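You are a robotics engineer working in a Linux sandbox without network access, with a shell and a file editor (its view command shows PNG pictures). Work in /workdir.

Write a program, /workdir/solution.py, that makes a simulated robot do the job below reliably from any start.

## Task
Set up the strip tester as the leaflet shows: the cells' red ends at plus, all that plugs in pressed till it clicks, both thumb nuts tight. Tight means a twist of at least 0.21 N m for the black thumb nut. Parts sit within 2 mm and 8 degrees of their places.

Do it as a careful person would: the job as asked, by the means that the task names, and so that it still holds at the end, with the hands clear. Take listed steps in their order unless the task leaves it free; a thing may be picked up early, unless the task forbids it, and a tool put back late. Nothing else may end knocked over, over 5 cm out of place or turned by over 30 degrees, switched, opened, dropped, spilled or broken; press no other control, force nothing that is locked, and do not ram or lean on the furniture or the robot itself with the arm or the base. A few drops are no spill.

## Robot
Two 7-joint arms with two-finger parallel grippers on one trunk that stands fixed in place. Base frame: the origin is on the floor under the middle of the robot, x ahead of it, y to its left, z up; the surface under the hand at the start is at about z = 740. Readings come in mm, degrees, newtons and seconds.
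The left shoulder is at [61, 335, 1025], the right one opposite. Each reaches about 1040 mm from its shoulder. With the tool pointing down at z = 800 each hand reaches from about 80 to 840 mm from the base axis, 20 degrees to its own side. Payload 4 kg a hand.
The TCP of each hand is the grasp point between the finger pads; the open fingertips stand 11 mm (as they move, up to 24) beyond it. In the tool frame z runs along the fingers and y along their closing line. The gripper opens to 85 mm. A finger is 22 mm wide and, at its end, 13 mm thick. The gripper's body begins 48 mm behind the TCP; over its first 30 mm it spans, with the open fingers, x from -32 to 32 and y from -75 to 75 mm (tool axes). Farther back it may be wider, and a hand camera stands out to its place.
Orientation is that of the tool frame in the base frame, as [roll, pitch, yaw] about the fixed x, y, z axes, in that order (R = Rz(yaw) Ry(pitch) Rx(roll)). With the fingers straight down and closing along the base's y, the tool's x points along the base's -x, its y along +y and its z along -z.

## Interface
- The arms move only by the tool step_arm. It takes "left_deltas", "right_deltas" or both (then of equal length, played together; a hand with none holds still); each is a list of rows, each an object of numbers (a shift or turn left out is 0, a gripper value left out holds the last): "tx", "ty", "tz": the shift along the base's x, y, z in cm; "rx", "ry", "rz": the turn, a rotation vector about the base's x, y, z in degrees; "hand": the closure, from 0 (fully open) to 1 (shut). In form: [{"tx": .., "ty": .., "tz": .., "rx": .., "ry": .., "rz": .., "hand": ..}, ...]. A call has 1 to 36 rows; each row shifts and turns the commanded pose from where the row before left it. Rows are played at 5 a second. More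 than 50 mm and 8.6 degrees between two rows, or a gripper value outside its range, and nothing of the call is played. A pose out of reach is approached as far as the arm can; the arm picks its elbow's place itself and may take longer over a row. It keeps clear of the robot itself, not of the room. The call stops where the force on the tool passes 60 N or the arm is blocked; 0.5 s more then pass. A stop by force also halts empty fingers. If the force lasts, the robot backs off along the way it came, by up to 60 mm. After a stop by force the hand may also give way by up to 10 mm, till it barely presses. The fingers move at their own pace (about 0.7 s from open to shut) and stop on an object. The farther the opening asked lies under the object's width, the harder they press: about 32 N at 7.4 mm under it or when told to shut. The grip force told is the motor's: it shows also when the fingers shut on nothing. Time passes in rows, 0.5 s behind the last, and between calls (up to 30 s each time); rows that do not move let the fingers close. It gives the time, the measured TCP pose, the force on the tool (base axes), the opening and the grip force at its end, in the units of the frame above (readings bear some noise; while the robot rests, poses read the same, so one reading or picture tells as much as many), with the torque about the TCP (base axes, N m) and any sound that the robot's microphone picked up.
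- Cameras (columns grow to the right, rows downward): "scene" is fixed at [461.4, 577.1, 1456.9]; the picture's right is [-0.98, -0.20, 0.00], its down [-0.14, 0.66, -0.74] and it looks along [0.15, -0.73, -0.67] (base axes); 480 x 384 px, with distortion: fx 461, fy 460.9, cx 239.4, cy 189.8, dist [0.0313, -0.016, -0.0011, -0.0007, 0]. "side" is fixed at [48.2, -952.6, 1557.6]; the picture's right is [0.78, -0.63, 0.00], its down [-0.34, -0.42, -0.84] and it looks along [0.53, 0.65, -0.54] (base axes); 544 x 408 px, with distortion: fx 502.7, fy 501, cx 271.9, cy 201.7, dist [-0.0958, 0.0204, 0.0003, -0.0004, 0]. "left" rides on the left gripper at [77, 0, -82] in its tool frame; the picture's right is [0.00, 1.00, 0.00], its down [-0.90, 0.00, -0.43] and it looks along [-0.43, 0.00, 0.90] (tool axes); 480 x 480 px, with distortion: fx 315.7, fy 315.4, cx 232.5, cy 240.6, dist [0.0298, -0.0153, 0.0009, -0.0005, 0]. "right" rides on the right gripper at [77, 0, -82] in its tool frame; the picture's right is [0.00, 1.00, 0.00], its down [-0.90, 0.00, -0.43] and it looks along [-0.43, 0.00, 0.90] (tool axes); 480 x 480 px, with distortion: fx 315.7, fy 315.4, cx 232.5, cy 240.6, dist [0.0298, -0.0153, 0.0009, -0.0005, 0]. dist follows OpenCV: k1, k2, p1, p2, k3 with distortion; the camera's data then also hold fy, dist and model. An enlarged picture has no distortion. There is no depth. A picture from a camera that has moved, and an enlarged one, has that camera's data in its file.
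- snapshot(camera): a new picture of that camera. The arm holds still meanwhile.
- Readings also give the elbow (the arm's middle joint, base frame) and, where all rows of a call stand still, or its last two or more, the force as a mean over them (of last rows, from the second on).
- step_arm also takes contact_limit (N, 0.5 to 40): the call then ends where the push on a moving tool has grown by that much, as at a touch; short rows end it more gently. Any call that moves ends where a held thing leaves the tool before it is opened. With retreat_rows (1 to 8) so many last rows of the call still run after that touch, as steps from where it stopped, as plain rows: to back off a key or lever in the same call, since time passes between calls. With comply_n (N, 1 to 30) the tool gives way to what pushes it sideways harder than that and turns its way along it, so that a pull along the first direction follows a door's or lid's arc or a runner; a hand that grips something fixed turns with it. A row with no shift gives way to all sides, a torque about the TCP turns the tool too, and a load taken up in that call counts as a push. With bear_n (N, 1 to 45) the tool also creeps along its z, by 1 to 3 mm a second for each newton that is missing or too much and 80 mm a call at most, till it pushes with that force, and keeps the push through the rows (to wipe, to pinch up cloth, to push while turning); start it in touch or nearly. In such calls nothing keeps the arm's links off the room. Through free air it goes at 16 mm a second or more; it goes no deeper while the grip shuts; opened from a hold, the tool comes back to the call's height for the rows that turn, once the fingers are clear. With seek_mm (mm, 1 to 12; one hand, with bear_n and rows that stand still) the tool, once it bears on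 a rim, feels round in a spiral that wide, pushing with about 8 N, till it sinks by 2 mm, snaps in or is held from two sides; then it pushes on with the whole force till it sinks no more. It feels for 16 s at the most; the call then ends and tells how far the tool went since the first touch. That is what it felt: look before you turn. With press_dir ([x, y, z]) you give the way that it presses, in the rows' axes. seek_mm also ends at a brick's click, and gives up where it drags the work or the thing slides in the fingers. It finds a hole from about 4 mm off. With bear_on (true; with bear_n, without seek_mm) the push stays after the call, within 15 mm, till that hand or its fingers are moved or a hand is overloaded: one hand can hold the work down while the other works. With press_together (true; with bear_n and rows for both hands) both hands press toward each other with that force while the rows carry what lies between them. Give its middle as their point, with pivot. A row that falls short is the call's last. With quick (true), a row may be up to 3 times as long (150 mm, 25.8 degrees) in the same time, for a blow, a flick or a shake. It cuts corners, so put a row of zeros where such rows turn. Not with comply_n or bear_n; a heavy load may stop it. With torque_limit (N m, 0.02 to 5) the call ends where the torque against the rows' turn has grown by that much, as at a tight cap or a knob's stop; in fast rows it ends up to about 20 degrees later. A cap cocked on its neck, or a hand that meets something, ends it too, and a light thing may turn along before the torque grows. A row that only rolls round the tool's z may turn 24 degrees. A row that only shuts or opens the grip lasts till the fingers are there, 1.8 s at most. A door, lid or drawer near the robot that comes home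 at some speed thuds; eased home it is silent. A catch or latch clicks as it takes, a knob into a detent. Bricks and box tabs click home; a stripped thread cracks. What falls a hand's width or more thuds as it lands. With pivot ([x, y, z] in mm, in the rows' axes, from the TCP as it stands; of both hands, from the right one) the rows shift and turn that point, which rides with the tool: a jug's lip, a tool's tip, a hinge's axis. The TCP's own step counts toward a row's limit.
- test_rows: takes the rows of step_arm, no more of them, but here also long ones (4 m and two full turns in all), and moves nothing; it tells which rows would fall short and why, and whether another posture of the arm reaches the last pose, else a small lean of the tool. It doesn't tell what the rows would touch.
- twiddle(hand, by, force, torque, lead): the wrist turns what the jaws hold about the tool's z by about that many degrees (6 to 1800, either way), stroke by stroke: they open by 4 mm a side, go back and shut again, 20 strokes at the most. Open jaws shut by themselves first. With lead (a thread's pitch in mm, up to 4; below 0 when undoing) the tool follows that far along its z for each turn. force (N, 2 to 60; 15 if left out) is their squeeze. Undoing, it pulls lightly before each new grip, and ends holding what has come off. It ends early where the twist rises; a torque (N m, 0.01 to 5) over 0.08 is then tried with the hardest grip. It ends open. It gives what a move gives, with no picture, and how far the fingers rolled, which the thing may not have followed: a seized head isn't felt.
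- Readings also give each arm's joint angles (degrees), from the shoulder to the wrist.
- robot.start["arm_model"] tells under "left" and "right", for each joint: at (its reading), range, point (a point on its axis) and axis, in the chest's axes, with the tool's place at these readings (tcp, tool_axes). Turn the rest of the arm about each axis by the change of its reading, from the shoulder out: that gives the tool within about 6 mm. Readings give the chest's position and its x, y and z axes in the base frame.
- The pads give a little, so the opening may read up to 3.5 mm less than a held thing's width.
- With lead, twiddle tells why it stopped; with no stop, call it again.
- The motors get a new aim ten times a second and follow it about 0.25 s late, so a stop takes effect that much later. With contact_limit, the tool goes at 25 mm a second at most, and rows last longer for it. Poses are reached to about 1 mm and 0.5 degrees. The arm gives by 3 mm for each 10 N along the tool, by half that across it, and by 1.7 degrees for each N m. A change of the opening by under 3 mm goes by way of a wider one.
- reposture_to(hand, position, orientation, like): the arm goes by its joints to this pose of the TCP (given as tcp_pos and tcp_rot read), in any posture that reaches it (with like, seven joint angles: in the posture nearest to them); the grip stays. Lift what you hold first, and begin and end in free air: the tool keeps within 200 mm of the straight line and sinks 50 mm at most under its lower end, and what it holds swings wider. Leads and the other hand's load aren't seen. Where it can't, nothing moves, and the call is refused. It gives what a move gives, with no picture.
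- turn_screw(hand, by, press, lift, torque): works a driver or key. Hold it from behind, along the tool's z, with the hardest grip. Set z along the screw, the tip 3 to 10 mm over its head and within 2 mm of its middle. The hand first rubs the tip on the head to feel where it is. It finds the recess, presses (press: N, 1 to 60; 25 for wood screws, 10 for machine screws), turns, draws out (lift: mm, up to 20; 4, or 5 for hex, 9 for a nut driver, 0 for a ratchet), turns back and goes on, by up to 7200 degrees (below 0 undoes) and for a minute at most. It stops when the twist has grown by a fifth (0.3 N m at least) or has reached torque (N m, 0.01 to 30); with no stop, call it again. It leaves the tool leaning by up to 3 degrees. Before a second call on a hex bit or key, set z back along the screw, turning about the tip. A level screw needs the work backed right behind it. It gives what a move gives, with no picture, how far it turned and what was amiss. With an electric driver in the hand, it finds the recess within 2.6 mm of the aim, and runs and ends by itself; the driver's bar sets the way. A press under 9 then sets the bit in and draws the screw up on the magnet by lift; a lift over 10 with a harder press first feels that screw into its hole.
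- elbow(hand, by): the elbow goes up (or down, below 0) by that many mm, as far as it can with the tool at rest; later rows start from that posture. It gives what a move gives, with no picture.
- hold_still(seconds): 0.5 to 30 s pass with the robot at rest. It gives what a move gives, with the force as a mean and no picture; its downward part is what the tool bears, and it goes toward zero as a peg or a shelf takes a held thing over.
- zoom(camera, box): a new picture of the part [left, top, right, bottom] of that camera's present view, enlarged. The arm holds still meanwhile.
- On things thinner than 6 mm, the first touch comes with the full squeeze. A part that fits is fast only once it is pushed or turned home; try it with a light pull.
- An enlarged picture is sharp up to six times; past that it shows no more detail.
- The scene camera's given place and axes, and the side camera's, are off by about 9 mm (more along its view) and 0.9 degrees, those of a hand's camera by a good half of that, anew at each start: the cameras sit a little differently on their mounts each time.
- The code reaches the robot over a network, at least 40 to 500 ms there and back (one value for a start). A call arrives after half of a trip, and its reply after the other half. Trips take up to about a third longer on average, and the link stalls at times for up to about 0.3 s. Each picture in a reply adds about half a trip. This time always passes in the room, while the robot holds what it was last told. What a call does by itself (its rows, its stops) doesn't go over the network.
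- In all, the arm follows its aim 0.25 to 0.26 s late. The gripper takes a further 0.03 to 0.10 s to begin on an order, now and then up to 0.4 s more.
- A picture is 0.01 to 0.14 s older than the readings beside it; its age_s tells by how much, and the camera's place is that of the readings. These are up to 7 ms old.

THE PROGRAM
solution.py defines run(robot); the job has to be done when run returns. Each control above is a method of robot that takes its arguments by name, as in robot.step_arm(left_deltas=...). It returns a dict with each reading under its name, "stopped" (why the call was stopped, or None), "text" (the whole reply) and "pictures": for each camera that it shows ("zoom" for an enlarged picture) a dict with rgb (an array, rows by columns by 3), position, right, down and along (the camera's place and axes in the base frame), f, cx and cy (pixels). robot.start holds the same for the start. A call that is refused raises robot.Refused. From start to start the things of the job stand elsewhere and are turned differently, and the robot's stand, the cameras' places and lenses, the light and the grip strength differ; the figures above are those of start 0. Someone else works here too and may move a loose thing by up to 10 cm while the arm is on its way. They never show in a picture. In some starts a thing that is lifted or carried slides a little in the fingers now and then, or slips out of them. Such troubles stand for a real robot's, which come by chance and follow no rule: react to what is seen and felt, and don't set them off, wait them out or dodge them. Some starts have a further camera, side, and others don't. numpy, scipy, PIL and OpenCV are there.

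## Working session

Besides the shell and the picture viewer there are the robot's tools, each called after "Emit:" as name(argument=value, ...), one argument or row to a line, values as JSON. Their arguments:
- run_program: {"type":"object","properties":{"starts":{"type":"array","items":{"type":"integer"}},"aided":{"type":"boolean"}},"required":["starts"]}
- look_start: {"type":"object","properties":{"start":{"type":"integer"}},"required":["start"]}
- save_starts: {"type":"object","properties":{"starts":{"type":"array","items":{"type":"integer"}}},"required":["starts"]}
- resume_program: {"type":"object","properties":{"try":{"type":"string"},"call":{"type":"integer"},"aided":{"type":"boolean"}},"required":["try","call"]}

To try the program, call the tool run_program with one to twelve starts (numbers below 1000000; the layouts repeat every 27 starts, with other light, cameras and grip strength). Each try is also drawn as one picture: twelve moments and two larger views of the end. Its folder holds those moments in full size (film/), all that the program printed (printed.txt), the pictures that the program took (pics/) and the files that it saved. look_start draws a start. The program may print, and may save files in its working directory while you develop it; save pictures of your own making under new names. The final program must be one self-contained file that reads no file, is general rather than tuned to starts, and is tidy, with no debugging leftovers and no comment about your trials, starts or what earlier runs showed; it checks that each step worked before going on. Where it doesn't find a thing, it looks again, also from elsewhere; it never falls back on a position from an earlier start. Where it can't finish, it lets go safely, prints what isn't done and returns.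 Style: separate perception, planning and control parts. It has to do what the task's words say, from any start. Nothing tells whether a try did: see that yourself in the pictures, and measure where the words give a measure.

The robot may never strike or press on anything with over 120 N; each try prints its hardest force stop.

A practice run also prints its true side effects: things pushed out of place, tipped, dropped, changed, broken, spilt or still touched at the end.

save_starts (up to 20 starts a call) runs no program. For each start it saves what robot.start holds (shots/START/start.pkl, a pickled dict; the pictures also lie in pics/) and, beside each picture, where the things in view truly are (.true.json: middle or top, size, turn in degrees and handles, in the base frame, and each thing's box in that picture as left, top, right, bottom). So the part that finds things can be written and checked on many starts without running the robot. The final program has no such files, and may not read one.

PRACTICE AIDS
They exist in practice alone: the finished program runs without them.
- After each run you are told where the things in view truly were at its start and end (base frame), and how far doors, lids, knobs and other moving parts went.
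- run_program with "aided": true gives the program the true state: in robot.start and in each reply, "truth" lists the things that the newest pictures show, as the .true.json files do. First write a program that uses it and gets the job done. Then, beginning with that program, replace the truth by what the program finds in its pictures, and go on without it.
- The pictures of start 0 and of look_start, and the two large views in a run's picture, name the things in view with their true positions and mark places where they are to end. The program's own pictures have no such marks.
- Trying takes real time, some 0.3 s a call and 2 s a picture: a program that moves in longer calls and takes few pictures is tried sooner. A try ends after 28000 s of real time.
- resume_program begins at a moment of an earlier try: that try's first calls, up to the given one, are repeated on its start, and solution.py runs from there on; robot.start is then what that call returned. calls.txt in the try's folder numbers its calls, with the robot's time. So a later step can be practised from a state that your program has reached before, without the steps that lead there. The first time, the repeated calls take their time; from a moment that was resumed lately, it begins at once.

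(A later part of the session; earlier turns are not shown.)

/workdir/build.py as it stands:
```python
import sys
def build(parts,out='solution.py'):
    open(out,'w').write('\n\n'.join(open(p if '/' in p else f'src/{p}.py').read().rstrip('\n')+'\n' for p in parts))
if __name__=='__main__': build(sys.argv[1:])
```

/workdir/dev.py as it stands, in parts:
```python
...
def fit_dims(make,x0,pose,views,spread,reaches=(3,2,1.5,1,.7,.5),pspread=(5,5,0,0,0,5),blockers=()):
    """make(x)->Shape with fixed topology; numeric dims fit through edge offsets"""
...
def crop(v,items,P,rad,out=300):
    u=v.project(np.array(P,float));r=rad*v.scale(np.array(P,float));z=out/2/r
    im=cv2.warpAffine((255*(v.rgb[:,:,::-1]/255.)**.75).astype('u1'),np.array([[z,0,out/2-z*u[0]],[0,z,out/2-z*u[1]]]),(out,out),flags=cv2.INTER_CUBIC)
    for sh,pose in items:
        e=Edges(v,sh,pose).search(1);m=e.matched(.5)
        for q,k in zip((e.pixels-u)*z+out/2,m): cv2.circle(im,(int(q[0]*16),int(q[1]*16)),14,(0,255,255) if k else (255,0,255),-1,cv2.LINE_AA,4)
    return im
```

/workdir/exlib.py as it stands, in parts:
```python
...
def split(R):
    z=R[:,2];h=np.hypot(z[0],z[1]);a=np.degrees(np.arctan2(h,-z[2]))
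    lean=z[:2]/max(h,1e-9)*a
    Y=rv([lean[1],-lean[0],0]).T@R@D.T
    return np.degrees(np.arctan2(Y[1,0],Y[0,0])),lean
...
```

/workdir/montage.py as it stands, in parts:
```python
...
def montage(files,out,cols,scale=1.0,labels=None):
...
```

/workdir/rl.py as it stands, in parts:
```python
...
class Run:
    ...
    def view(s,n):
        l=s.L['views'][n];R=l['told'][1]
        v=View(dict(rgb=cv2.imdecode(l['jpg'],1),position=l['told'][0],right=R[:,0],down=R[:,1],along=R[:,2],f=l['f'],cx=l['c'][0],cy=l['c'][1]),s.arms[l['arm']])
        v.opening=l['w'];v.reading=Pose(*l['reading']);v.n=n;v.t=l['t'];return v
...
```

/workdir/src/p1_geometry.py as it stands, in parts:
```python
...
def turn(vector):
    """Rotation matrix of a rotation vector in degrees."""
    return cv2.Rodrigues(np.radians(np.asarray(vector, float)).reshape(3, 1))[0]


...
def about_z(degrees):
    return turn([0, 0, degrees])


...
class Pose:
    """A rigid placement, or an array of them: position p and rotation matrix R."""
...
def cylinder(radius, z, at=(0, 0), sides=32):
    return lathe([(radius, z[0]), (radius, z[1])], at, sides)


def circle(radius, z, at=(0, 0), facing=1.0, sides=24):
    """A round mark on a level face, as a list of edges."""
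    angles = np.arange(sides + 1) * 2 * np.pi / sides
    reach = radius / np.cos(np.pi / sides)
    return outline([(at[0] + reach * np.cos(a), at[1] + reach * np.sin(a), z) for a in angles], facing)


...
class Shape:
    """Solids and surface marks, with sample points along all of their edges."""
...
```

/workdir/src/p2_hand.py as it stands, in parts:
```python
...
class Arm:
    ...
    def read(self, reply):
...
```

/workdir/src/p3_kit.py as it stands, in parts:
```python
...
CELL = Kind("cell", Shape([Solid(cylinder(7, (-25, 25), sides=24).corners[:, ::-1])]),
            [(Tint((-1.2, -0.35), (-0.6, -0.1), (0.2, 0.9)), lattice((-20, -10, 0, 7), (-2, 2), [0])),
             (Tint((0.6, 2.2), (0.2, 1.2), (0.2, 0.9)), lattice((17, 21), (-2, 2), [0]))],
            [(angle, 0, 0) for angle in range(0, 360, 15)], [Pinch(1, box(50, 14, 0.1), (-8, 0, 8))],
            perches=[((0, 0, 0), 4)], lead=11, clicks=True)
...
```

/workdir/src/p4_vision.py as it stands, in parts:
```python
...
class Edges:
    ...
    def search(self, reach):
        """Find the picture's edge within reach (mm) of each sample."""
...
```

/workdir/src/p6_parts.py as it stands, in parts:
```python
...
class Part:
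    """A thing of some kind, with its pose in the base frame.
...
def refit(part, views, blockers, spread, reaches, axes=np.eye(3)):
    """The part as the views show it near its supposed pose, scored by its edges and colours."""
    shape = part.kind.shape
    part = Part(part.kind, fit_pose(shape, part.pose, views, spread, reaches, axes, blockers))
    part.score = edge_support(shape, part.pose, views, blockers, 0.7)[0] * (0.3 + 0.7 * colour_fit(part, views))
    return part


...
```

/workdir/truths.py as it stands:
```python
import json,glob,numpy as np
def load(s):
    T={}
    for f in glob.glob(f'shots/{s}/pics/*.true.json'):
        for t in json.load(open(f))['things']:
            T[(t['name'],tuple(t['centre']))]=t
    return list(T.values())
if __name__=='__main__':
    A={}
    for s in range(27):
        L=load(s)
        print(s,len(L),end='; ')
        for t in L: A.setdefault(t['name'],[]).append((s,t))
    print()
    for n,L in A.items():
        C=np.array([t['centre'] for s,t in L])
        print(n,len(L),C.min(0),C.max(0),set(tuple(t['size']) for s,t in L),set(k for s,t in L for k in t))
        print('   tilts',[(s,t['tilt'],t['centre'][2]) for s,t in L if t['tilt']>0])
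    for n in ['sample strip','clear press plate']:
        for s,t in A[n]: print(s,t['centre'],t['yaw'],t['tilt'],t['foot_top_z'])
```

View /workdir/v/a.png

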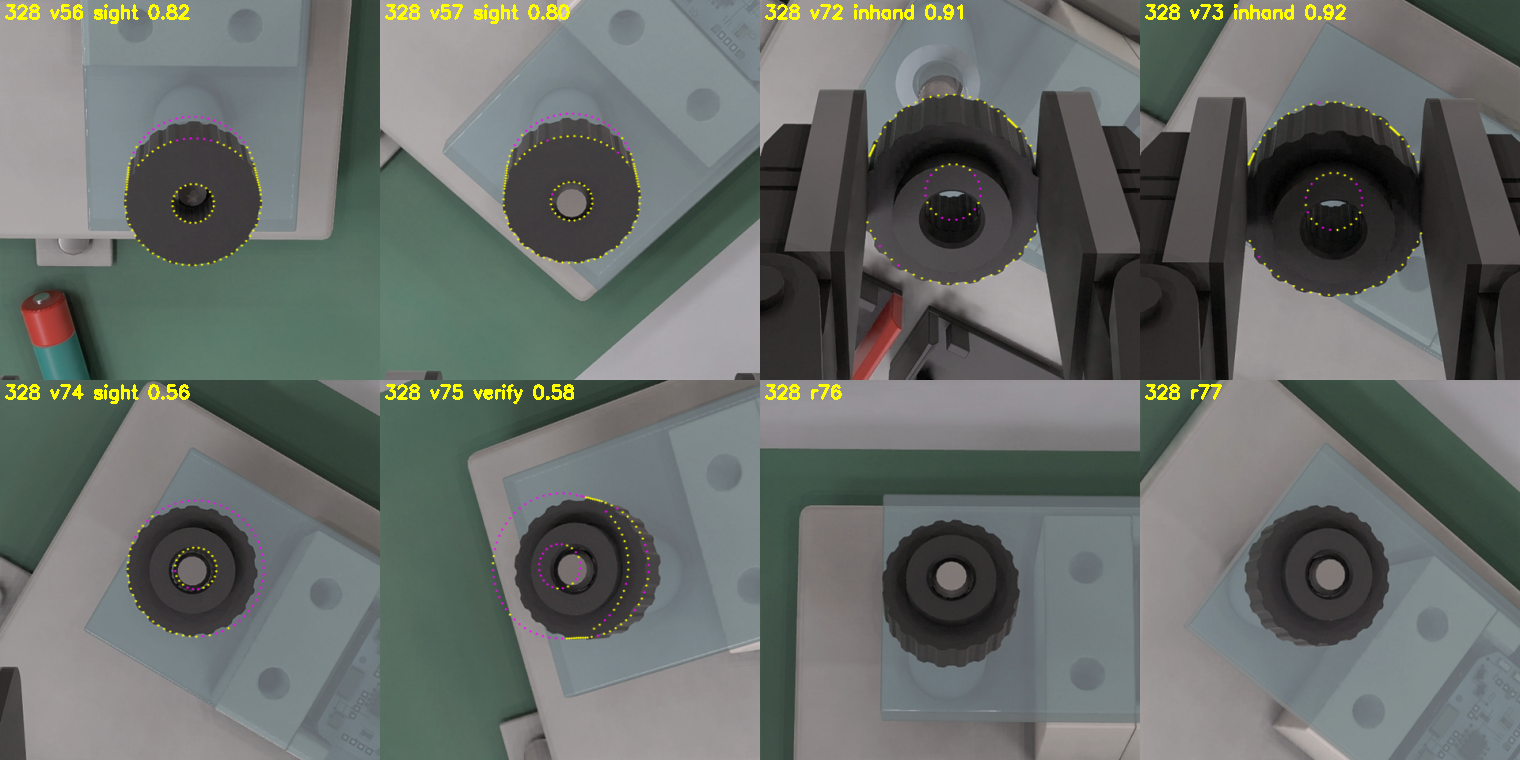

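```bash
cd /workdir; export OMP_NUM_THREADS=1 OPENBLAS_NUM_THREADS=1; cat > t_nut.py <<'E'
exec(open('rl.py').read())
r=Run('328')
def make(x):
    R,rc,z1,b=x
    return Shape([cylinder(R,(z1,7.5)),cylinder(rc,(-7.5,z1))],circle(b,7.5)+circle(b,-7.5,facing=-1))
o=[]
for vs,p in (([67,68,69,70,71],[731.5,-16.7,747.5]),([74,75,76,77,78],[659.3,113.9,822.5])):
    V=[r.view(k) for k in vs]
    x,pose,res=fit_dims(make,[13.8,9,-3.5,4.2],Pose(p,turn([180,0,0])),V,[.5,1,2,1],reaches=(1.5,1,.7,.5,.4),pspread=(3,3,1,0,0,0))
    print(x,pose.p,res)
    o+=[crop(v,[(make(x),pose)],pose.p,20) for v in V]
montage(o,'v/a.png',5,1,['']*10)
E
python3 t_nut.py; grep -n -A14 'INSERT . <cell' runs/029_start331/log.txt | sed -E 's/ +/ /g; s/\[ /[/g' | cut -c1-190 | grep -v 'travel\|TAKE\|plan'
```

```text
[13.8   9.   -3.5   4.64] [731.24 -16.88 747.33] 0.1723462262875868
[13.8   9.   -3.5   4.07] [658.84 113.73 822.68] 0.1613851923120807
562:1220.9 INSERT L <cell [0.5 0.0 19.1] t176 h0 s1.00> [581.4 98.9 803.0] [581.3 99.7 784.0]
563-1222.7 . slide L 4 [581.7 98.4 817.8] y90 l[0 4] e [0.3 -0.5 -0.2] 0.2 F [0.0 -0.6 -0.5] T [2 2 1] w14.4/43 sw2 contact_limit=4 
564-1224.5 . lower L 10 [581.3 96.8 809.7] y90 l[0 4] e [-0.1 -2.1 12.7] 0.3 F [0.0 -3.2 -1.6] T [-7 -2 2] w14.4/42 sw2 contact_limit=4 STOP:stopped in row 6 (left hand): TOUCH
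565-1229.4 . seek L 3 [581.5 97.1 806.1] y90 l[-1 4] e [0.2 -1.8 -4.6] 0.3 F [-0.9 -0.8 0.5] T [-9 0 -1] w14.4/43 sw2 bear_n=10 seek_mm=4 STOP:stopped in row 3 (left hand): it sank and bears
566-1231.5 . slide L 8 [581.5 97.0 806.1] y90 l[-1 4] e [0.0 -0.1 7.1] 0.0 F [-0.4 0.2 -0.2] T [-9 -1 0] w14.4/43 sw1 contact_limit=8 STOP:stopped in row 7 (left hand): TOUCH
567-1231.5 insert -> True
568-1233.5 . release L 3 [581.7 97.3 821.2] y90 l[0 4] e [0.1 0.3 0.1] 0.1 F [-0.8 0.0 0.4] T [0 2 1] w32.1/0 sw1 
570-1235.6 ~ sight cell v118 s0.64 c0.93 [0.3 0.1 0.0][0.0 -0.0 -0.1]
574-1242.5 ~ sight cell v119 s0.58 c0.54 [-0.9 -0.7 0.0][0.0 -0.0 0.1]
575-1242.5 EXAMINE <cell [532.5 -148.8 749.2] t12 h16 s0.58>
--
596:1281.4 INSERT L <cell [0.4 0.0 21.8] t11 h0 s1.00> [581.4 161.9 805.4] [581.4 165.7 784.0]
597-1283.1 . slide L 4 [581.2 161.0 819.1] y90 l[0 11] e [-0.2 -0.9 -1.3] 0.3 F [-0.6 0.0 -0.8] T [2 4 1] w14.2/43 sw5 contact_limit=4 
598-1285.1 . lower L 10 [581.6 161.3 811.3] y90 l[0 11] e [0.2 -0.6 11.9] 0.5 F [-0.9 -2.4 0.3] T [-3 2 1] w14.2/43 sw5 contact_limit=4 STOP:stopped in row 6 (left hand): TOUCH
599-1288.7 . seek L 3 [581.1 161.2 803.5] y90 l[0 12] e [-1.1 -1.7 -7.6] 0.8 F [0.8 -0.7 -0.2] T [0 1 -4] w14.2/43 sw5 bear_n=10 seek_mm=4 STOP:stopped in row 3 (left hand): it sank and bear
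600-1290.4 . slide L 5 [581.1 161.2 803.5] y90 l[0 12] e [0.0 0.0 4.0] 0.1 F [-2.2 0.5 8.1] T [6 6 -4] w14.2/43 sw5 contact_limit=8 
601-1290.4 insert -> True
602-1291.3 . relax L 1 [581.1 161.2 803.5] y90 l[0 12] e [1.1 -0.3 -0.2] 0.1 F [2.4 -2.5 -0.4] T [2 -3 -4] w14.2/43 sw5 
603-1292.2 . relax L 1 [581.1 161.1 803.5] y90 l[0 12] e [-0.1 0.9 -0.0] 0.1 F [0.2 1.8 0.9] T [4 -1 -2] w14.2/43 sw5 
604-1293.7 . release L 3 [580.9 159.8 820.2] y90 l[1 12] e [-0.2 -0.7 0.1] 0.5 F [0.0 -0.5 0.5] T [3 0 2] w32.1/0 sw5 
606-1295.7 ~ sight cell v126 s0.88 c1.00 [0.0 -0.4 -0.0][-0.0 0.0 0.1]
609-1295.7 PARK L
610-1302.0 . park L 11 [376.9 468.7 1029.5] y70 l[0 0] e [-3.1 -1.3 -0.5] 0.2 F [-0.1 0.1 0.2] T [-2 3 -3] w32.1/0 sw1 
```

View /workdir/v/a.png

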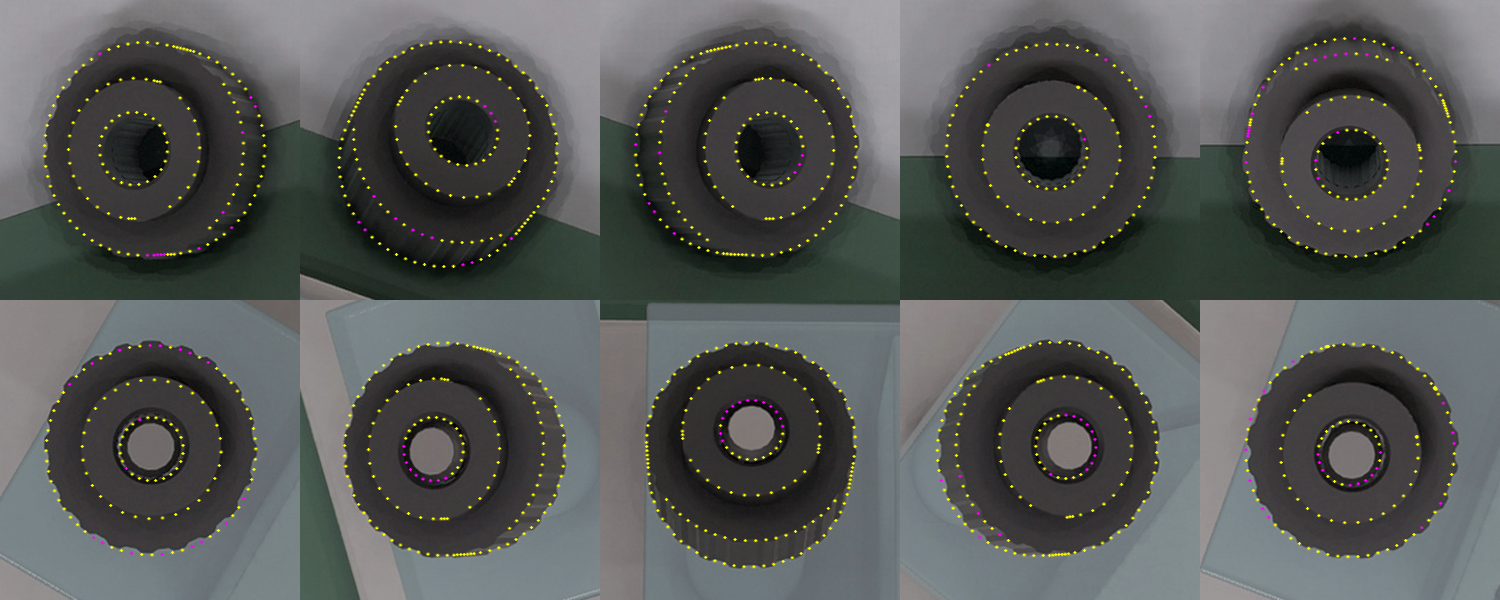

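```bash
cd /workdir; export OMP_NUM_THREADS=1 OPENBLAS_NUM_THREADS=1; cat > st_cell.py <<'E'
exec(open('rl.py').read())
import re
o=[];lab=[]
for d in sorted(glob.glob('runs/02[89]_*')):
    L=open(d+'/log.txt').read().splitlines();r=None
    for i,l in enumerate(L):
        m=re.search(r'INSERT . <cell .*?> \[(.*?)\] \[(.*?)\]',l)
        if not m: continue
        z=float(m[1].split()[2]);seg=[]
        for k in L[i+1:]:
            if 'insert ->' in k: break
            seg.append(k)
        if 'True' not in k: continue
        p=[float(x) for x in re.search(r'\[(.*?)\]',seg[-1])[1].split()]
        s=[k for k in L[i:] if '~ sight cell' in k][0];v=int(re.search(r' v(\d+)',s)[1])
        r=r or Run(d);V=r.view(v);goal=Pose([float(x) for x in m[2].split()],r.b.tester.pose.R@about_z(-90))
        f=refit(Part(CELL,goal),[V],[r.b.tester.placed],[1,1,2,0,3,2],(2,1.2,.8),goal.R)
        print(d[-3:],'short %.1f dy %.1f'%(p[2]-z,p[1]-float(m[1].split()[1])),[k.split()[2]+'*'*('snap' in k) for k in seg],re.search(r's[\d.]+ c',s)[0],'free',(f.centre-goal.p).round(1),round(f.pose.tilt,1),round(f.score,2))
        if d[-3:]=='331': o+=[crop(V,[],goal.p,40,450),crop(V,[f.placed],goal.p,40,450)];lab+=[str(v)]*2
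montage(o,'v/a.png',4,1,lab)
E
python3 st_cell.py
```

```text
299 short -0.4 dy -1.3 ['slide', 'lower', 'seek*', 'slide'] s0.61 c free [0.  0.1 0.8] 1.3 0.65
299 short 1.4 dy -0.4 ['slide', 'lower', 'seek*', 'slide'] s0.97 c free [ 0.2 -0.3  2.2] 0.5 0.92
300 short -1.0 dy -1.4 ['slide', 'lower', 'seek*', 'slide'] s0.72 c free [-0.1 -0.1  0.5] 2.2 0.75
300 short 0.2 dy -1.2 ['slide', 'lower', 'seek*', 'slide'] s0.91 c free [-0.2 -0.2  1.1] 1.6 0.83
309 short 1.1 dy 0.3 ['slide', 'lower', 'seek*', 'slide'] s0.96 c free [ 0.3 -0.2  1.2] 1.9 0.95
309 short -0.4 dy -1.5 ['slide', 'lower', 'seek*', 'slide'] s0.83 c free [ 0.  -0.3  1. ] 1.6 0.83
312 short 0.4 dy -0.4 ['slide', 'lower', 'seek*', 'slide'] s0.97 c free [ 0.1 -0.6 -0.6] 0.7 0.97
312 short 1.5 dy -0.4 ['slide', 'lower', 'seek*', 'slide'] s1.00 c free [ 0.1 -0.5  0.4] 0.5 0.99
313 short 0.4 dy -2.5 ['slide', 'lower', 'seek*', 'slide'] s0.94 c free [0.  0.4 1.5] 2.6 0.94
313 short 0.8 dy -0.1 ['slide', 'lower', 'seek*', 'slide'] s1.00 c free [ 0.1 -0.3 -0. ] 0.2 1.0
315 short 0.4 dy -0.9 ['slide', 'lower', 'seek*', 'slide'] s0.98 c free [ 0.1 -0.2  1.2] 1.4 0.96
315 short 1.8 dy 0.0 ['slide', 'lower', 'seek*', 'slide'] s0.98 c free [ 0.2 -0.2  1.7] 0.5 0.97
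319 short 1.6 dy -0.4 ['slide', 'lower', 'seek*', 'slide'] s0.96 c free [-0.2 -0.2  1.5] 0.2 0.6
319 short 0.5 dy -0.9 ['slide', 'lower', 'seek*', 'slide'] s0.99 c free [-0.1 -0.3  1.1] 0.9 0.99
320 short 0.2 dy -1.2 ['slide', 'lower', 'seek*', 'slide'] s0.89 c free [-0.1 -0.7 -0.1] 0.2 0.91
320 short -0.7 dy -0.6 ['slide', 'lower', 'seek*', 'slide'] s0.98 c free [-0.1 -0.8 -0.3] 0.4 0.94
321 short 0.5 dy -1.4 ['slide', 'lower', 'seek*', 'slide'] s0.95 c free [ 0.  -0.1  0.2] 3.2 1.0
321 short -1.2 dy -0.9 ['slide', 'lower', 'seek*', 'slide'] s0.91 c free [ 0.  -0.2  0.5] 1.9 1.0
322 short -0.8 dy -1.4 ['slide', 'lower', 'seek*', 'slide'] s0.94 c free [-0.1 -0.3  1.4] 2.3 1.0
322 short -2.0 dy -1.9 ['slide', 'lower', 'seek*', 'slide'] s0.97 c free [-0.2  0.1  1.6] 0.0 1.0
323 short 1.3 dy -1.3 ['slide', 'lower', 'seek*', 'slide'] s0.97 c free [-0.2 -0.3  0.2] 0.5 0.98
323 short -0.5 dy -0.8 ['slide', 'lower', 'seek*', 'slide'] s0.57 c free [ 0.  -0.3  1. ] 0.6 0.53
344 short -2.0 dy -1.6 ['slide', 'lower', 'slide*', 'slide'] s0.81 c free [ 0.4 -0.2  0.2] 2.3 0.87
344 short -0.3 dy -0.9 ['slide', 'lower', 'seek*', 'slide'] s0.96 c free [ 0.1 -1.  -0.9] 0.7 0.98
324 short -1.6 dy -1.9 ['slide', 'lower', 'seek*', 'slide'] s0.87 c free [-0.   0.1  0.3] 0.2 0.91
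324 short -0.7 dy -0.4 ['slide', 'lower', 'seek*', 'slide'] s0.85 c free [ 0.1 -0.2  1.4] 1.0 0.86
325 short -1.0 dy 0.2 ['slide', 'lower', 'seek*', 'slide'] s0.90 c free [ 0.1 -0.7 -0.6] 1.6 1.0
325 short 1.5 dy -0.6 ['slide', 'lower', 'seek*', 'slide'] s0.48 c free [ 0.2 -0.1  2.3] 1.8 0.6
329 short -0.2 dy -0.3 ['slide', 'lower', 'seek*', 'slide'] s0.92 c free [ 0.1 -0.1  0.8] 1.3 0.91
329 short -1.9 dy -1.7 ['slide', 'lower', 'seek*', 'slide'] s0.94 c free [-0.1 -0.1  1. ] 3.2 1.0
330 short 1.4 dy -0.2 ['slide', 'lower', 'seek*', 'slide'] s0.60 c free [ 0.1 -0.   1.1] 0.4 0.59
330 short -2.5 dy -1.8 ['slide', 'lower', 'slide*', 'slide'] s0.69 c free [ 0.1 -0.1  0.3] 3.0 0.74
331 short 3.1 dy -1.9 ['slide', 'lower', 'seek*', 'slide'] s0.64 c free [ 0.3 -0.2  0.3] 1.1 0.94
331 short -1.9 dy -0.7 ['slide', 'lower', 'seek*', 'slide'] s0.88 c free [ 0.  -0.4 -0.7] 1.4 0.9
332 short -2.2 dy -2.8 ['slide', 'lower', 'seek*', 'slide'] s0.75 c free [ 0.  -0.   1.2] 1.2 0.69
332 short 0.5 dy -0.9 ['slide', 'lower', 'seek*', 'slide'] s0.94 c free [-0.1  0.   1. ] 1.1 0.93
333 short 0.8 dy -1.0 ['slide', 'lower', 'seek*', 'slide'] s0.56 c free [ 0.  -0.7 -0.7] 0.1 0.57
333 short 0.5 dy -7.1 ['slide', 'lower', 'seek', 'slide'] s0.18 c free [-0.3  0.1 -0.1] 0.5 0.22
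333 short 0.5 dy -0.5 ['slide', 'lower', 'seek*', 'slide'] s0.80 c free [-0.1 -0.7 -0.4] 0.3 0.78
334 short 0.9 dy -1.3 ['slide', 'lower', 'seek*', 'slide'] s1.00 c free [-0.1  0.   1.5] 1.4 1.0
334 short -1.4 dy -1.6 ['slide', 'lower', 'seek*', 'slide'] s0.96 c free [0.  0.2 1.1] 0.1 0.97
335 short -0.7 dy -2.0 ['slide', 'lower', 'seek*', 'slide'] s0.99 c free [-0.  -0.2  1.3] 2.2 0.98
335 short 1.1 dy -0.8 ['slide', 'lower', 'seek*', 'slide'] s1.00 c free [ 0.  -0.3  1.9] 1.2 1.0
337 short 0.2 dy -1.1 ['slide', 'lower', 'seek*', 'slide'] s1.00 c free [-0.1 -0.3  1.5] 1.0 1.0
337 short 0.3 dy -1.8 ['slide', 'lower', 'seek*', 'slide'] s0.96 c free [-0.1 -0.2  0.7] 0.4 0.96
338 short -0.1 dy -2.0 ['slide', 'lower', 'seek*', 'slide'] s0.78 c free [ 0.3 -0.1  1.5] 1.7 0.76
338 short 0.2 dy -1.5 ['slide', 'lower', 'seek*', 'slide'] s0.44 c free [ 0.2 -0.1  2.2] 2.5 0.68
```

View /workdir/v/a.png

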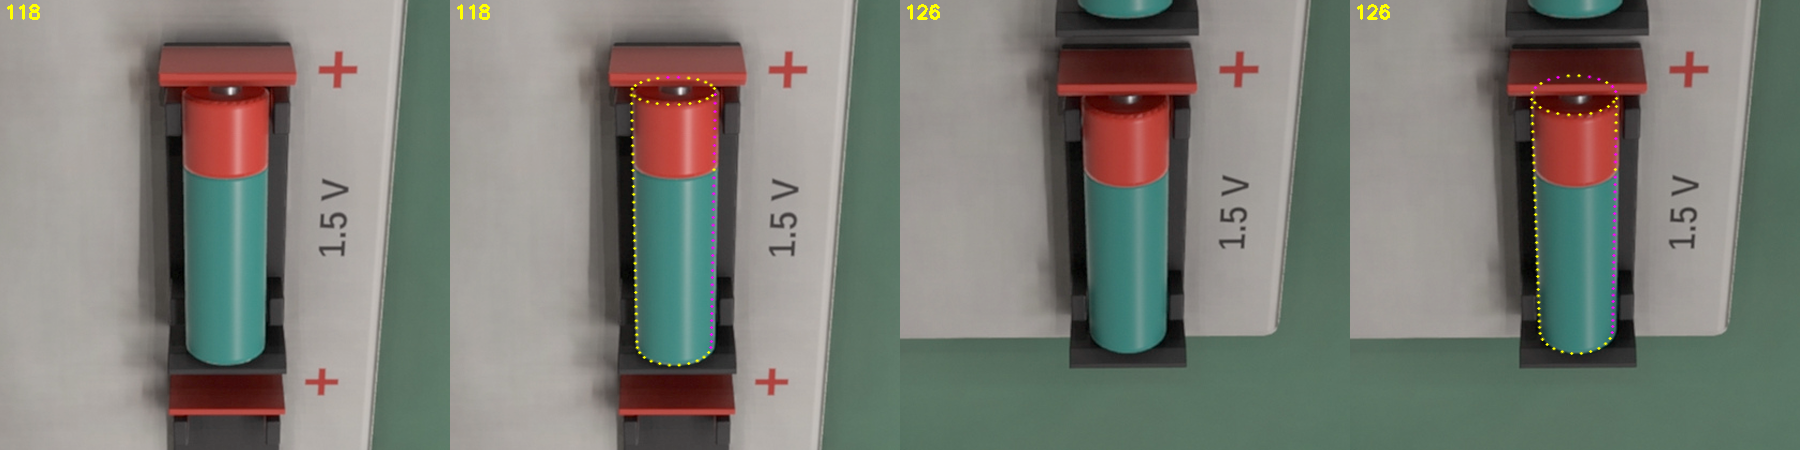

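```bash
cd /workdir && ls && wc -l src/* && cat mk.sh && cat src/p3_kit*
```

```text
build.py
cal
dev.py
e.py
e1.py
e2.py
e3.py
e4.py
ev.sh
exlib.py
lg.py
lint.py
ll.sh
mk.sh
mon.sh
montage.py
pics
rl.py
runs
sf.py
sh.sh
shots
solution.py
src
src_old1
src_old10
src_old11
src_old2
src_old3
src_old4
src_old5
src_old6
src_old7
src_old8
src_old9
st_bite.py
st_cal.py
st_cell.py
st_ex.py
st_fit.py
st_give.py
st_ins.py
st_nut.py
st_strip.py
start0
sub.py
sv3a.txt
sv3b.txt
t1.py
t2.py
t_a.py
t_ba.py
t_bench.py
t_bite.py
t_c1.py
t_c2.py
t_cal.py
t_cal2.py
t_cal3.py
t_cl.py
t_d1.py
t_d2.py
t_det.py
t_det2.py
t_dims.py
t_e.py
t_eq.py
t_fetch.py
t_find.py
t_fing.py
t_fit.py
t_fit2.py
t_grip.py
t_h2.py
t_hard.py
t_hb.py
t_hunt.py
t_ih.py
t_ih2.py
t_joint.py
t_kin.py
t_l.py
t_m1.py
t_m2.py
t_m3.py
t_m4.py
t_m5.py
t_mem.py
t_mem2.py
t_mos.py
t_nut.py
t_one.py
t_or.py
t_p.py
t_plan.py
t_post.py
t_rng.py
t_route.py
t_rp.py
t_s1.py
t_st.py
t_strip.py
t_strip2.py
t_sv.py
t_sv2.py
t_sv3.py
t_x.py
tester.json
truths.py
v
v0.pkl
    18 src/p0_head.py
   505 src/p10_job.py
   224 src/p1_geometry.py
   215 src/p2_hand.py
   195 src/p3_kit.py
   179 src/p4_vision.py
   110 src/p5_tester.py
   262 src/p6_parts.py
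   210 src/p6b_hunt.py
   140 src/p7_bench.py
   324 src/p8_plan.py
   180 src/p8b_route.py
   119 src/p9_rig.py
    87 src/x_debug.py
    18 src/x_drop.py
    40 src/x_e1.py
    89 src/x_lib.py
     1 src/x_model.py
    18 src/x_pop.py
    12 src/x_press.py
    35 src/x_survey.py
    17 src/x_t1.py
  2998 total
#!/bin/bash
cd /workdir; python3 build.py p0_head p1_geometry p2_hand p3_kit p4_vision p5_tester p6_parts p6b_hunt p7_bench p8_plan p8b_route p9_rig p10_job "$@" && python3 -c "import solution" && (python3 -m pyflakes solution.py 2>/dev/null | grep -v redefinition; true)
# ======================================================================================
# The kit: shapes of the tester and of its parts, and where the leaflet puts them
# ======================================================================================

TABLE = 740.0
DECK = TABLE + 34.0

# Places on the tester: x from its front to its back, y to the left, from the middle of the deck.
RAIL_X, ROW_X = 34.0, -44.0
SOCKETS = {"fuse": (ROW_X, -14), "relay": (ROW_X, -47), "green lamp": (ROW_X, -83), "red lamp": (ROW_X, -117)}
SLOTS = np.arange(-2.5, 3) * 21
POSTS = (-104, 104)
CELL_BAYS = (39.5, 105.5)
THREAD_PITCH = 1.25
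NUT_TRAVEL = 7.5

HALF_TURNS = [(0, 0, 0), (0, 0, 180)]
ROUND = [(0, 0, angle) for angle in range(0, 360, 15)]


class Tint:
    """A range of colours: two colour differences and brightness, all relative to the tester's deck.

    printed is the share of the surface that is covered with fine print.
    """

    def __init__(self, red_green, yellow_blue, brightness, printed=0.0):
        self.printed = printed
        self.low, self.high = np.array([red_green, yellow_blue, brightness], np.float32).T

    def likeness(self, colours):
        r, g, b = np.moveaxis(colours, -1, 0)
        light = (r + g + b) / 3
        features = ((r - g) / (light + 0.1), ((r + g) / 2 - b) / (light + 0.1), light)
        off = sum(np.maximum(np.maximum(low - f, f - high), 0) ** 2
                  for f, low, high in zip(features, self.low, self.high))
        return np.exp(-off / 0.1 ** 2)


class Pinch:
    """Two opposite faces that the fingers can hold: the axis between them and the box that they bound."""

    def __init__(self, axis, solid, slides=(-4, 0, 4)):
        self.axis, self.slides = axis, slides
        self.low, self.high = solid.corners.min(0), solid.corners.max(0)


class Kind:
    """A sort of part or fixture.

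    tints pairs colour ranges with points inside it. turns are the rotations that leave it alike.
    tumbles are the ways that it may lie after a fall, perches those in which it may rest on a holder.
    lead is how far it travels in its guide on the tester, and clicks whether it snaps home there.
    """

    def __init__(self, name, shape, tints=(), turns=HALF_TURNS, pinches=(), tumbles=(), perches=(),
                 lead=0.0, clicks=False):
        self.name, self.shape, self.pinches, self.lead, self.clicks = name, shape, pinches, lead, clicks
        self.tints = [(tint, np.array(points, float)) for tint, points in tints]
        self.turns = Pose.stack([Pose(R=turn(vector)) for vector in turns])
        main = shape.solids[0]
        spokes = main.corners[::len(main.corners) // 8] - main.centre
        self.core = np.vstack([main.centre + share * spokes for share in (0.15, 0.5, 0.85)])
        self.body = spread_out(np.vstack([shape.corners, shape.points, self.core]), 48)
        self.gyration = np.sqrt(self.body.var(0).sum() - self.body.var(0))
        self.upright = self.resting((0, 0, 0))
        self.tumbles = [self.resting(vector) for vector in tumbles]
        self.perches = [self.resting(vector, lift) for vector, lift in perches]

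    def swatches(self, eye):
        """Each tint with its points, and which of those no other solid of the part hides from an eye."""
        return [(tint, points, ~np.any([solid.hides(eye, points) & (solid.distance(points) > 0.1)
                                        for solid in self.shape.solids[:2]], axis=0)) for tint, points in self.tints]

    def resting(self, vector, lift=0.0):
        """The pose, turned so, in which its lowest point is lift over the table and its middle over the origin."""
        R = turn(vector)
        return Pose([*-(R @ self.shape.centre)[:2], TABLE + lift - (self.shape.corners @ R[2]).min()], R)


def both_signs(*values):
    return list(itertools.product(*[(-value, value) for value in values]))


def lattice(x, y, z):
    return list(itertools.product(x, y, z))


def plug_in(name, body, plug, tint, pins=()):
    """A box on a plug."""
    x, y, _ = body.corners.max(0) - 3
    return Kind(name, Shape([body, plug, *pins]), [(tint, lattice((-x, 0, x), (-y, y), [body.centre[2]])), PLUG],
                pinches=[Pinch(0, body), Pinch(1, body)], tumbles=[(90, 0, 0), (0, 90, 0), (180, 0, 0)],
                lead=7, clicks=True)


def lamp(name, tint):
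    """A dome on a plug."""
    body = lathe([(10.3, 7), (10.3, 17), (9.8, 20.1), (8.3, 22.9), (6.1, 25.1), (3.2, 26.5), (0.9, 27)], sides=24)
    return Kind(name, Shape([body, cylinder(7, (0, 7), sides=16)], creases=False),
                [(tint, lattice((-4, 4), (-4, 4), (12, 19))), PLUG], ROUND, [Pinch(1, box(0.1, 20, (7, 19)), (-6, 0, 6))],
                [(90, 0, 0)], lead=7, clicks=True)


def wheel(name, radius, bore, height, tint, points, lead):
    """A cylinder with a bore, alike from both ends."""
    marks = circle(bore, height / 2) + circle(bore, -height / 2, facing=-1)
    flips = [turn_vector(turn(vector) @ turn([180, 0, 0])) for vector in ROUND]
    return Kind(name, Shape([cylinder(radius, (-height / 2, height / 2))], marks), [(tint, points)], ROUND + flips,
                [Pinch(1, box(0.1, 2 * radius, height), (-8, 0, 8))], [(90, 0, 0)], lead=lead)


WHITE = Tint((-0.08, 0.08), (-0.08, 0.12), (0.7, 2))
PLUG = (Tint((-0.3, 0.2), (-0.4, 0.2), (0, 0.55)), lattice((-4, 4), (-1, 1), [2.5]))

BLOCK = plug_in("probe block", box(30, 18, (7, 20)), box(21, 12, (0, 7)), Tint((0.25, 0.8), (0.15, 0.65), (0.2, 0.75)),
                [cylinder(1.25, (20, 25), at, 6) for at in both_signs(5.5, 4.5)])
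RELAY = plug_in("relay", box(27.6, 19.8, (7.5, 36.8)), box(20, 14, (0, 7.5)), Tint((-0.7, -0.16), (-1.3, -0.42), (0.2, 0.8)))
FUSE = plug_in("fuse", box(23.6, 11.8, (7.5, 24.5)), box(17, 7, (0, 7.5)), Tint((0.05, 0.5), (0.55, 1.5), (0.3, 1.1)))
GREEN_LAMP = lamp("green lamp", Tint((-1.5, -0.55), (0, 0.6), (0.2, 0.8)))
RED_LAMP = lamp("red lamp", Tint((0.8, 2.2), (0.3, 1.2), (0.2, 0.8)))
NUT = wheel("thumb nut", 13.8, 4.2, 15, Tint((-0.15, 0.15), (-0.15, 0.15), (0, 0.42)),
            lattice((-6, 6), (-6, 6), [0]), lead=8.5)
SLEEVE = wheel("spacer sleeve", 8.95, 5.3, 33, Tint((-0.3, 0.1), (-0.35, 0.15), (0.2, 1.5)),
               lattice((-4.5, 4.5), (-4.5, 4.5), [15]), lead=57)
STOP = Kind("end stop",
            Shape([box((-5, 14), 48, (0, 32)), *[box((-14, -5), y, (0, 32)) for y in ((-24, -17.5), (17.5, 24))]],
                  [edge for y in (-12, 12) for edge in circle(3.7, 32, (4.5, y)) + circle(3.7, 0, (4.5, y), -1)]),
            [(WHITE, lattice((0, 9), (-20, -4, 4, 20), [30]))], [(0, 0, 0)],
            [Pinch(1, box(28, 48, (0, 32))), Pinch(0, box((-5, 14), 12, (0, 32)), [0])],
            [(0, 90, 0), (0, -90, 0), (90, 0, 0), (-90, 0, 0), (180, 0, 0)], lead=9)
STRIP = Kind("sample strip",
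             Shape([box(125, 34, (3.8, 5.4)), box(124, 28, (0, 3.8))],
                   [edge for x in SLOTS for edge in oblong(5.4, 6, 5.4, (x + 1, -3.9)) + oblong(3.2, 8, 5.4, (x - 8.3, -3.4))]
                   + [edge for x in SLOTS[1:] - 10.5 for edge in outline([(x, -15, 5.4), (x, 15, 5.4)])]),
             [(Tint((-0.12, 0.03), (-0.2, 0.03), (0.55, 1.3), 0.2), lattice(SLOTS, (3, 9), [5.4])),
              (Tint((-0.2, 0.2), (-0.2, 0.2), (0, 0.55)), lattice(SLOTS + 1, [-3.9], [5.4]))], [(0, 0, 0)],
             [Pinch(1, box(124, 34, (0, 5.6)), [-57, *range(-50, 51, 10), 57])],
             perches=[((0, 0, 0), 12), ((0, 0, 0), 5), ((0, 9, 0), 0), ((0, -9, 0), 0), ((18, 0, 0), 0), ((-18, 0, 0), 0)],
             lead=6)
PLATE = Kind("press plate",
             Shape([box(238, 48, 8)],
                   [edge for x in POSTS for face in (1, -1) for edge in circle(5, 4 * face, (x, 0), face)]),
             [(Tint((-0.3, 0), (-0.3, 0.03), (0.5, 1.4)), lattice((-90, -45, 0, 45, 90), (-15, 15), [0]))],
             HALF_TURNS + [(180, 0, 0), (0, 180, 0)], [Pinch(1, box(238, 48, 8), range(-60, 61, 15))],
             perches=[((0, 0, 0), 12), ((0, 4, 0), 0), ((26, 0, 0), 0)], lead=24)
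CELL = Kind("cell", Shape([Solid(cylinder(7, (-25, 25), sides=24).corners[:, ::-1])]),
            [(Tint((-1.2, -0.35), (-0.6, -0.1), (0.2, 0.9)), lattice((-20, -10, 0, 7), (-2, 2), [0])),
             (Tint((0.6, 2.2), (0.2, 1.2), (0.2, 0.9)), lattice((17, 21), (-2, 2), [0]))],
            [(angle, 0, 0) for angle in range(0, 360, 15)], [Pinch(1, box(50, 14, 0.1), (-8, 0, 8))],
            perches=[((0, 0, 0), 4)], lead=11, clicks=True)

HOLDERS = [
    Kind("cell holder",
         Shape([box(90, 68, (0, 4)),
                *[box(4, 6, (4, 12), (x, y)) for x in (-34.5, -15.5, 15.5, 34.5) for y in (-20, 20)]],
               creases=False), [(WHITE, lattice((-40, 0, 40), (-30, 30), [4]))]),
    Kind("strip holder", Shape([box(40, 144, (0, 4)), box(12, 124, (4, 12))], creases=False),
         [(WHITE, lattice((-15, 15), (-68, 68), [4]))]),
    Kind("plate holder", Shape([box(32, 180, (0, 4)), *[box(30, 10, (4, 12), (0, y)) for y in (-60, 60)]], creases=False),
         [(Tint((-0.25, 0.08), (-0.25, 0.12), (0.6, 2)), lattice([0], (-75, -30, 30, 75), [4]))])]

# How the flat parts rest on their holders, where leaning fingers have room to take them.
SEATS = {(STRIP, HOLDERS[1]): [Pose([0, 0, 12], about_z(heading)) for heading in (90, -90)],
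         (PLATE, HOLDERS[2]): [Pose([0, 0, 16], about_z(90))]}

TESTER_MARKS = Shape([box(148, 276, (-34, 0)), box(30.7, 125.8, (0, 8), (RAIL_X, 0)),
                      box(24.4, 14.5, (0, 8), SOCKETS["fuse"]), box(28.5, 22.5, (0, 8), SOCKETS["relay"]),
                      cylinder(11.9, (0, 8), SOCKETS["green lamp"]), cylinder(11.9, (0, 8), SOCKETS["red lamp"]),
                      *[box(21.8, 2.5, (0, 15.5), (ROW_X, y - 29.1)) for y in CELL_BAYS]], creases=False)
TESTER = Kind("tester", Shape([*TESTER_MARKS.solids,
                               *[box(24, 22, (-34, -28), (0, y)) for y in (-149, 149)],
                               *[cylinder(4, (0, 57), (RAIL_X, y), 12) for y in POSTS],
                               *[cylinder(3, (0, 9), (RAIL_X + x, y), 8) for x, y in both_signs(12, 74.5)],
                               *[box(22, 60, (0, 3), (ROW_X, y)) for y in CELL_BAYS],
                               *[box(22, 2.5, (0, 15.5), (ROW_X, y + 28)) for y in CELL_BAYS],
                               *[box(4, 6, (0, 14), (ROW_X + x, bay + y))
                                 for bay in CELL_BAYS for x, y in both_signs(8.5, 19)]],
                              spacing=6, creases=False))


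def place(x, y, z, heading=0):
    return Pose([x, y, z], about_z(heading))


# The leaflet's steps in their order; each lists kinds and their places on the tester.
LEAFLET = [[(BLOCK, place(RAIL_X, y, 1)) for y in SLOTS],
           [(STOP, place(RAIL_X, 69.4 * side, 0, 90 * side)) for side in (-1, 1)],
           [(STRIP, place(RAIL_X, 0, 26, -90))],
           [(SLEEVE, place(RAIL_X, y, 16.5)) for y in POSTS],
           [(PLATE, place(RAIL_X, 0, 37, 90))],
           [(NUT, place(RAIL_X, y, 56)) for y in POSTS],
           [(CELL, place(ROW_X, y, 10, -90)) for y in CELL_BAYS],
           [(kind, place(*SOCKETS[kind.name], 1)) for kind in (FUSE, RELAY)],
           [(kind, place(*SOCKETS[kind.name], 1)) for kind in (GREEN_LAMP, RED_LAMP)]]
```

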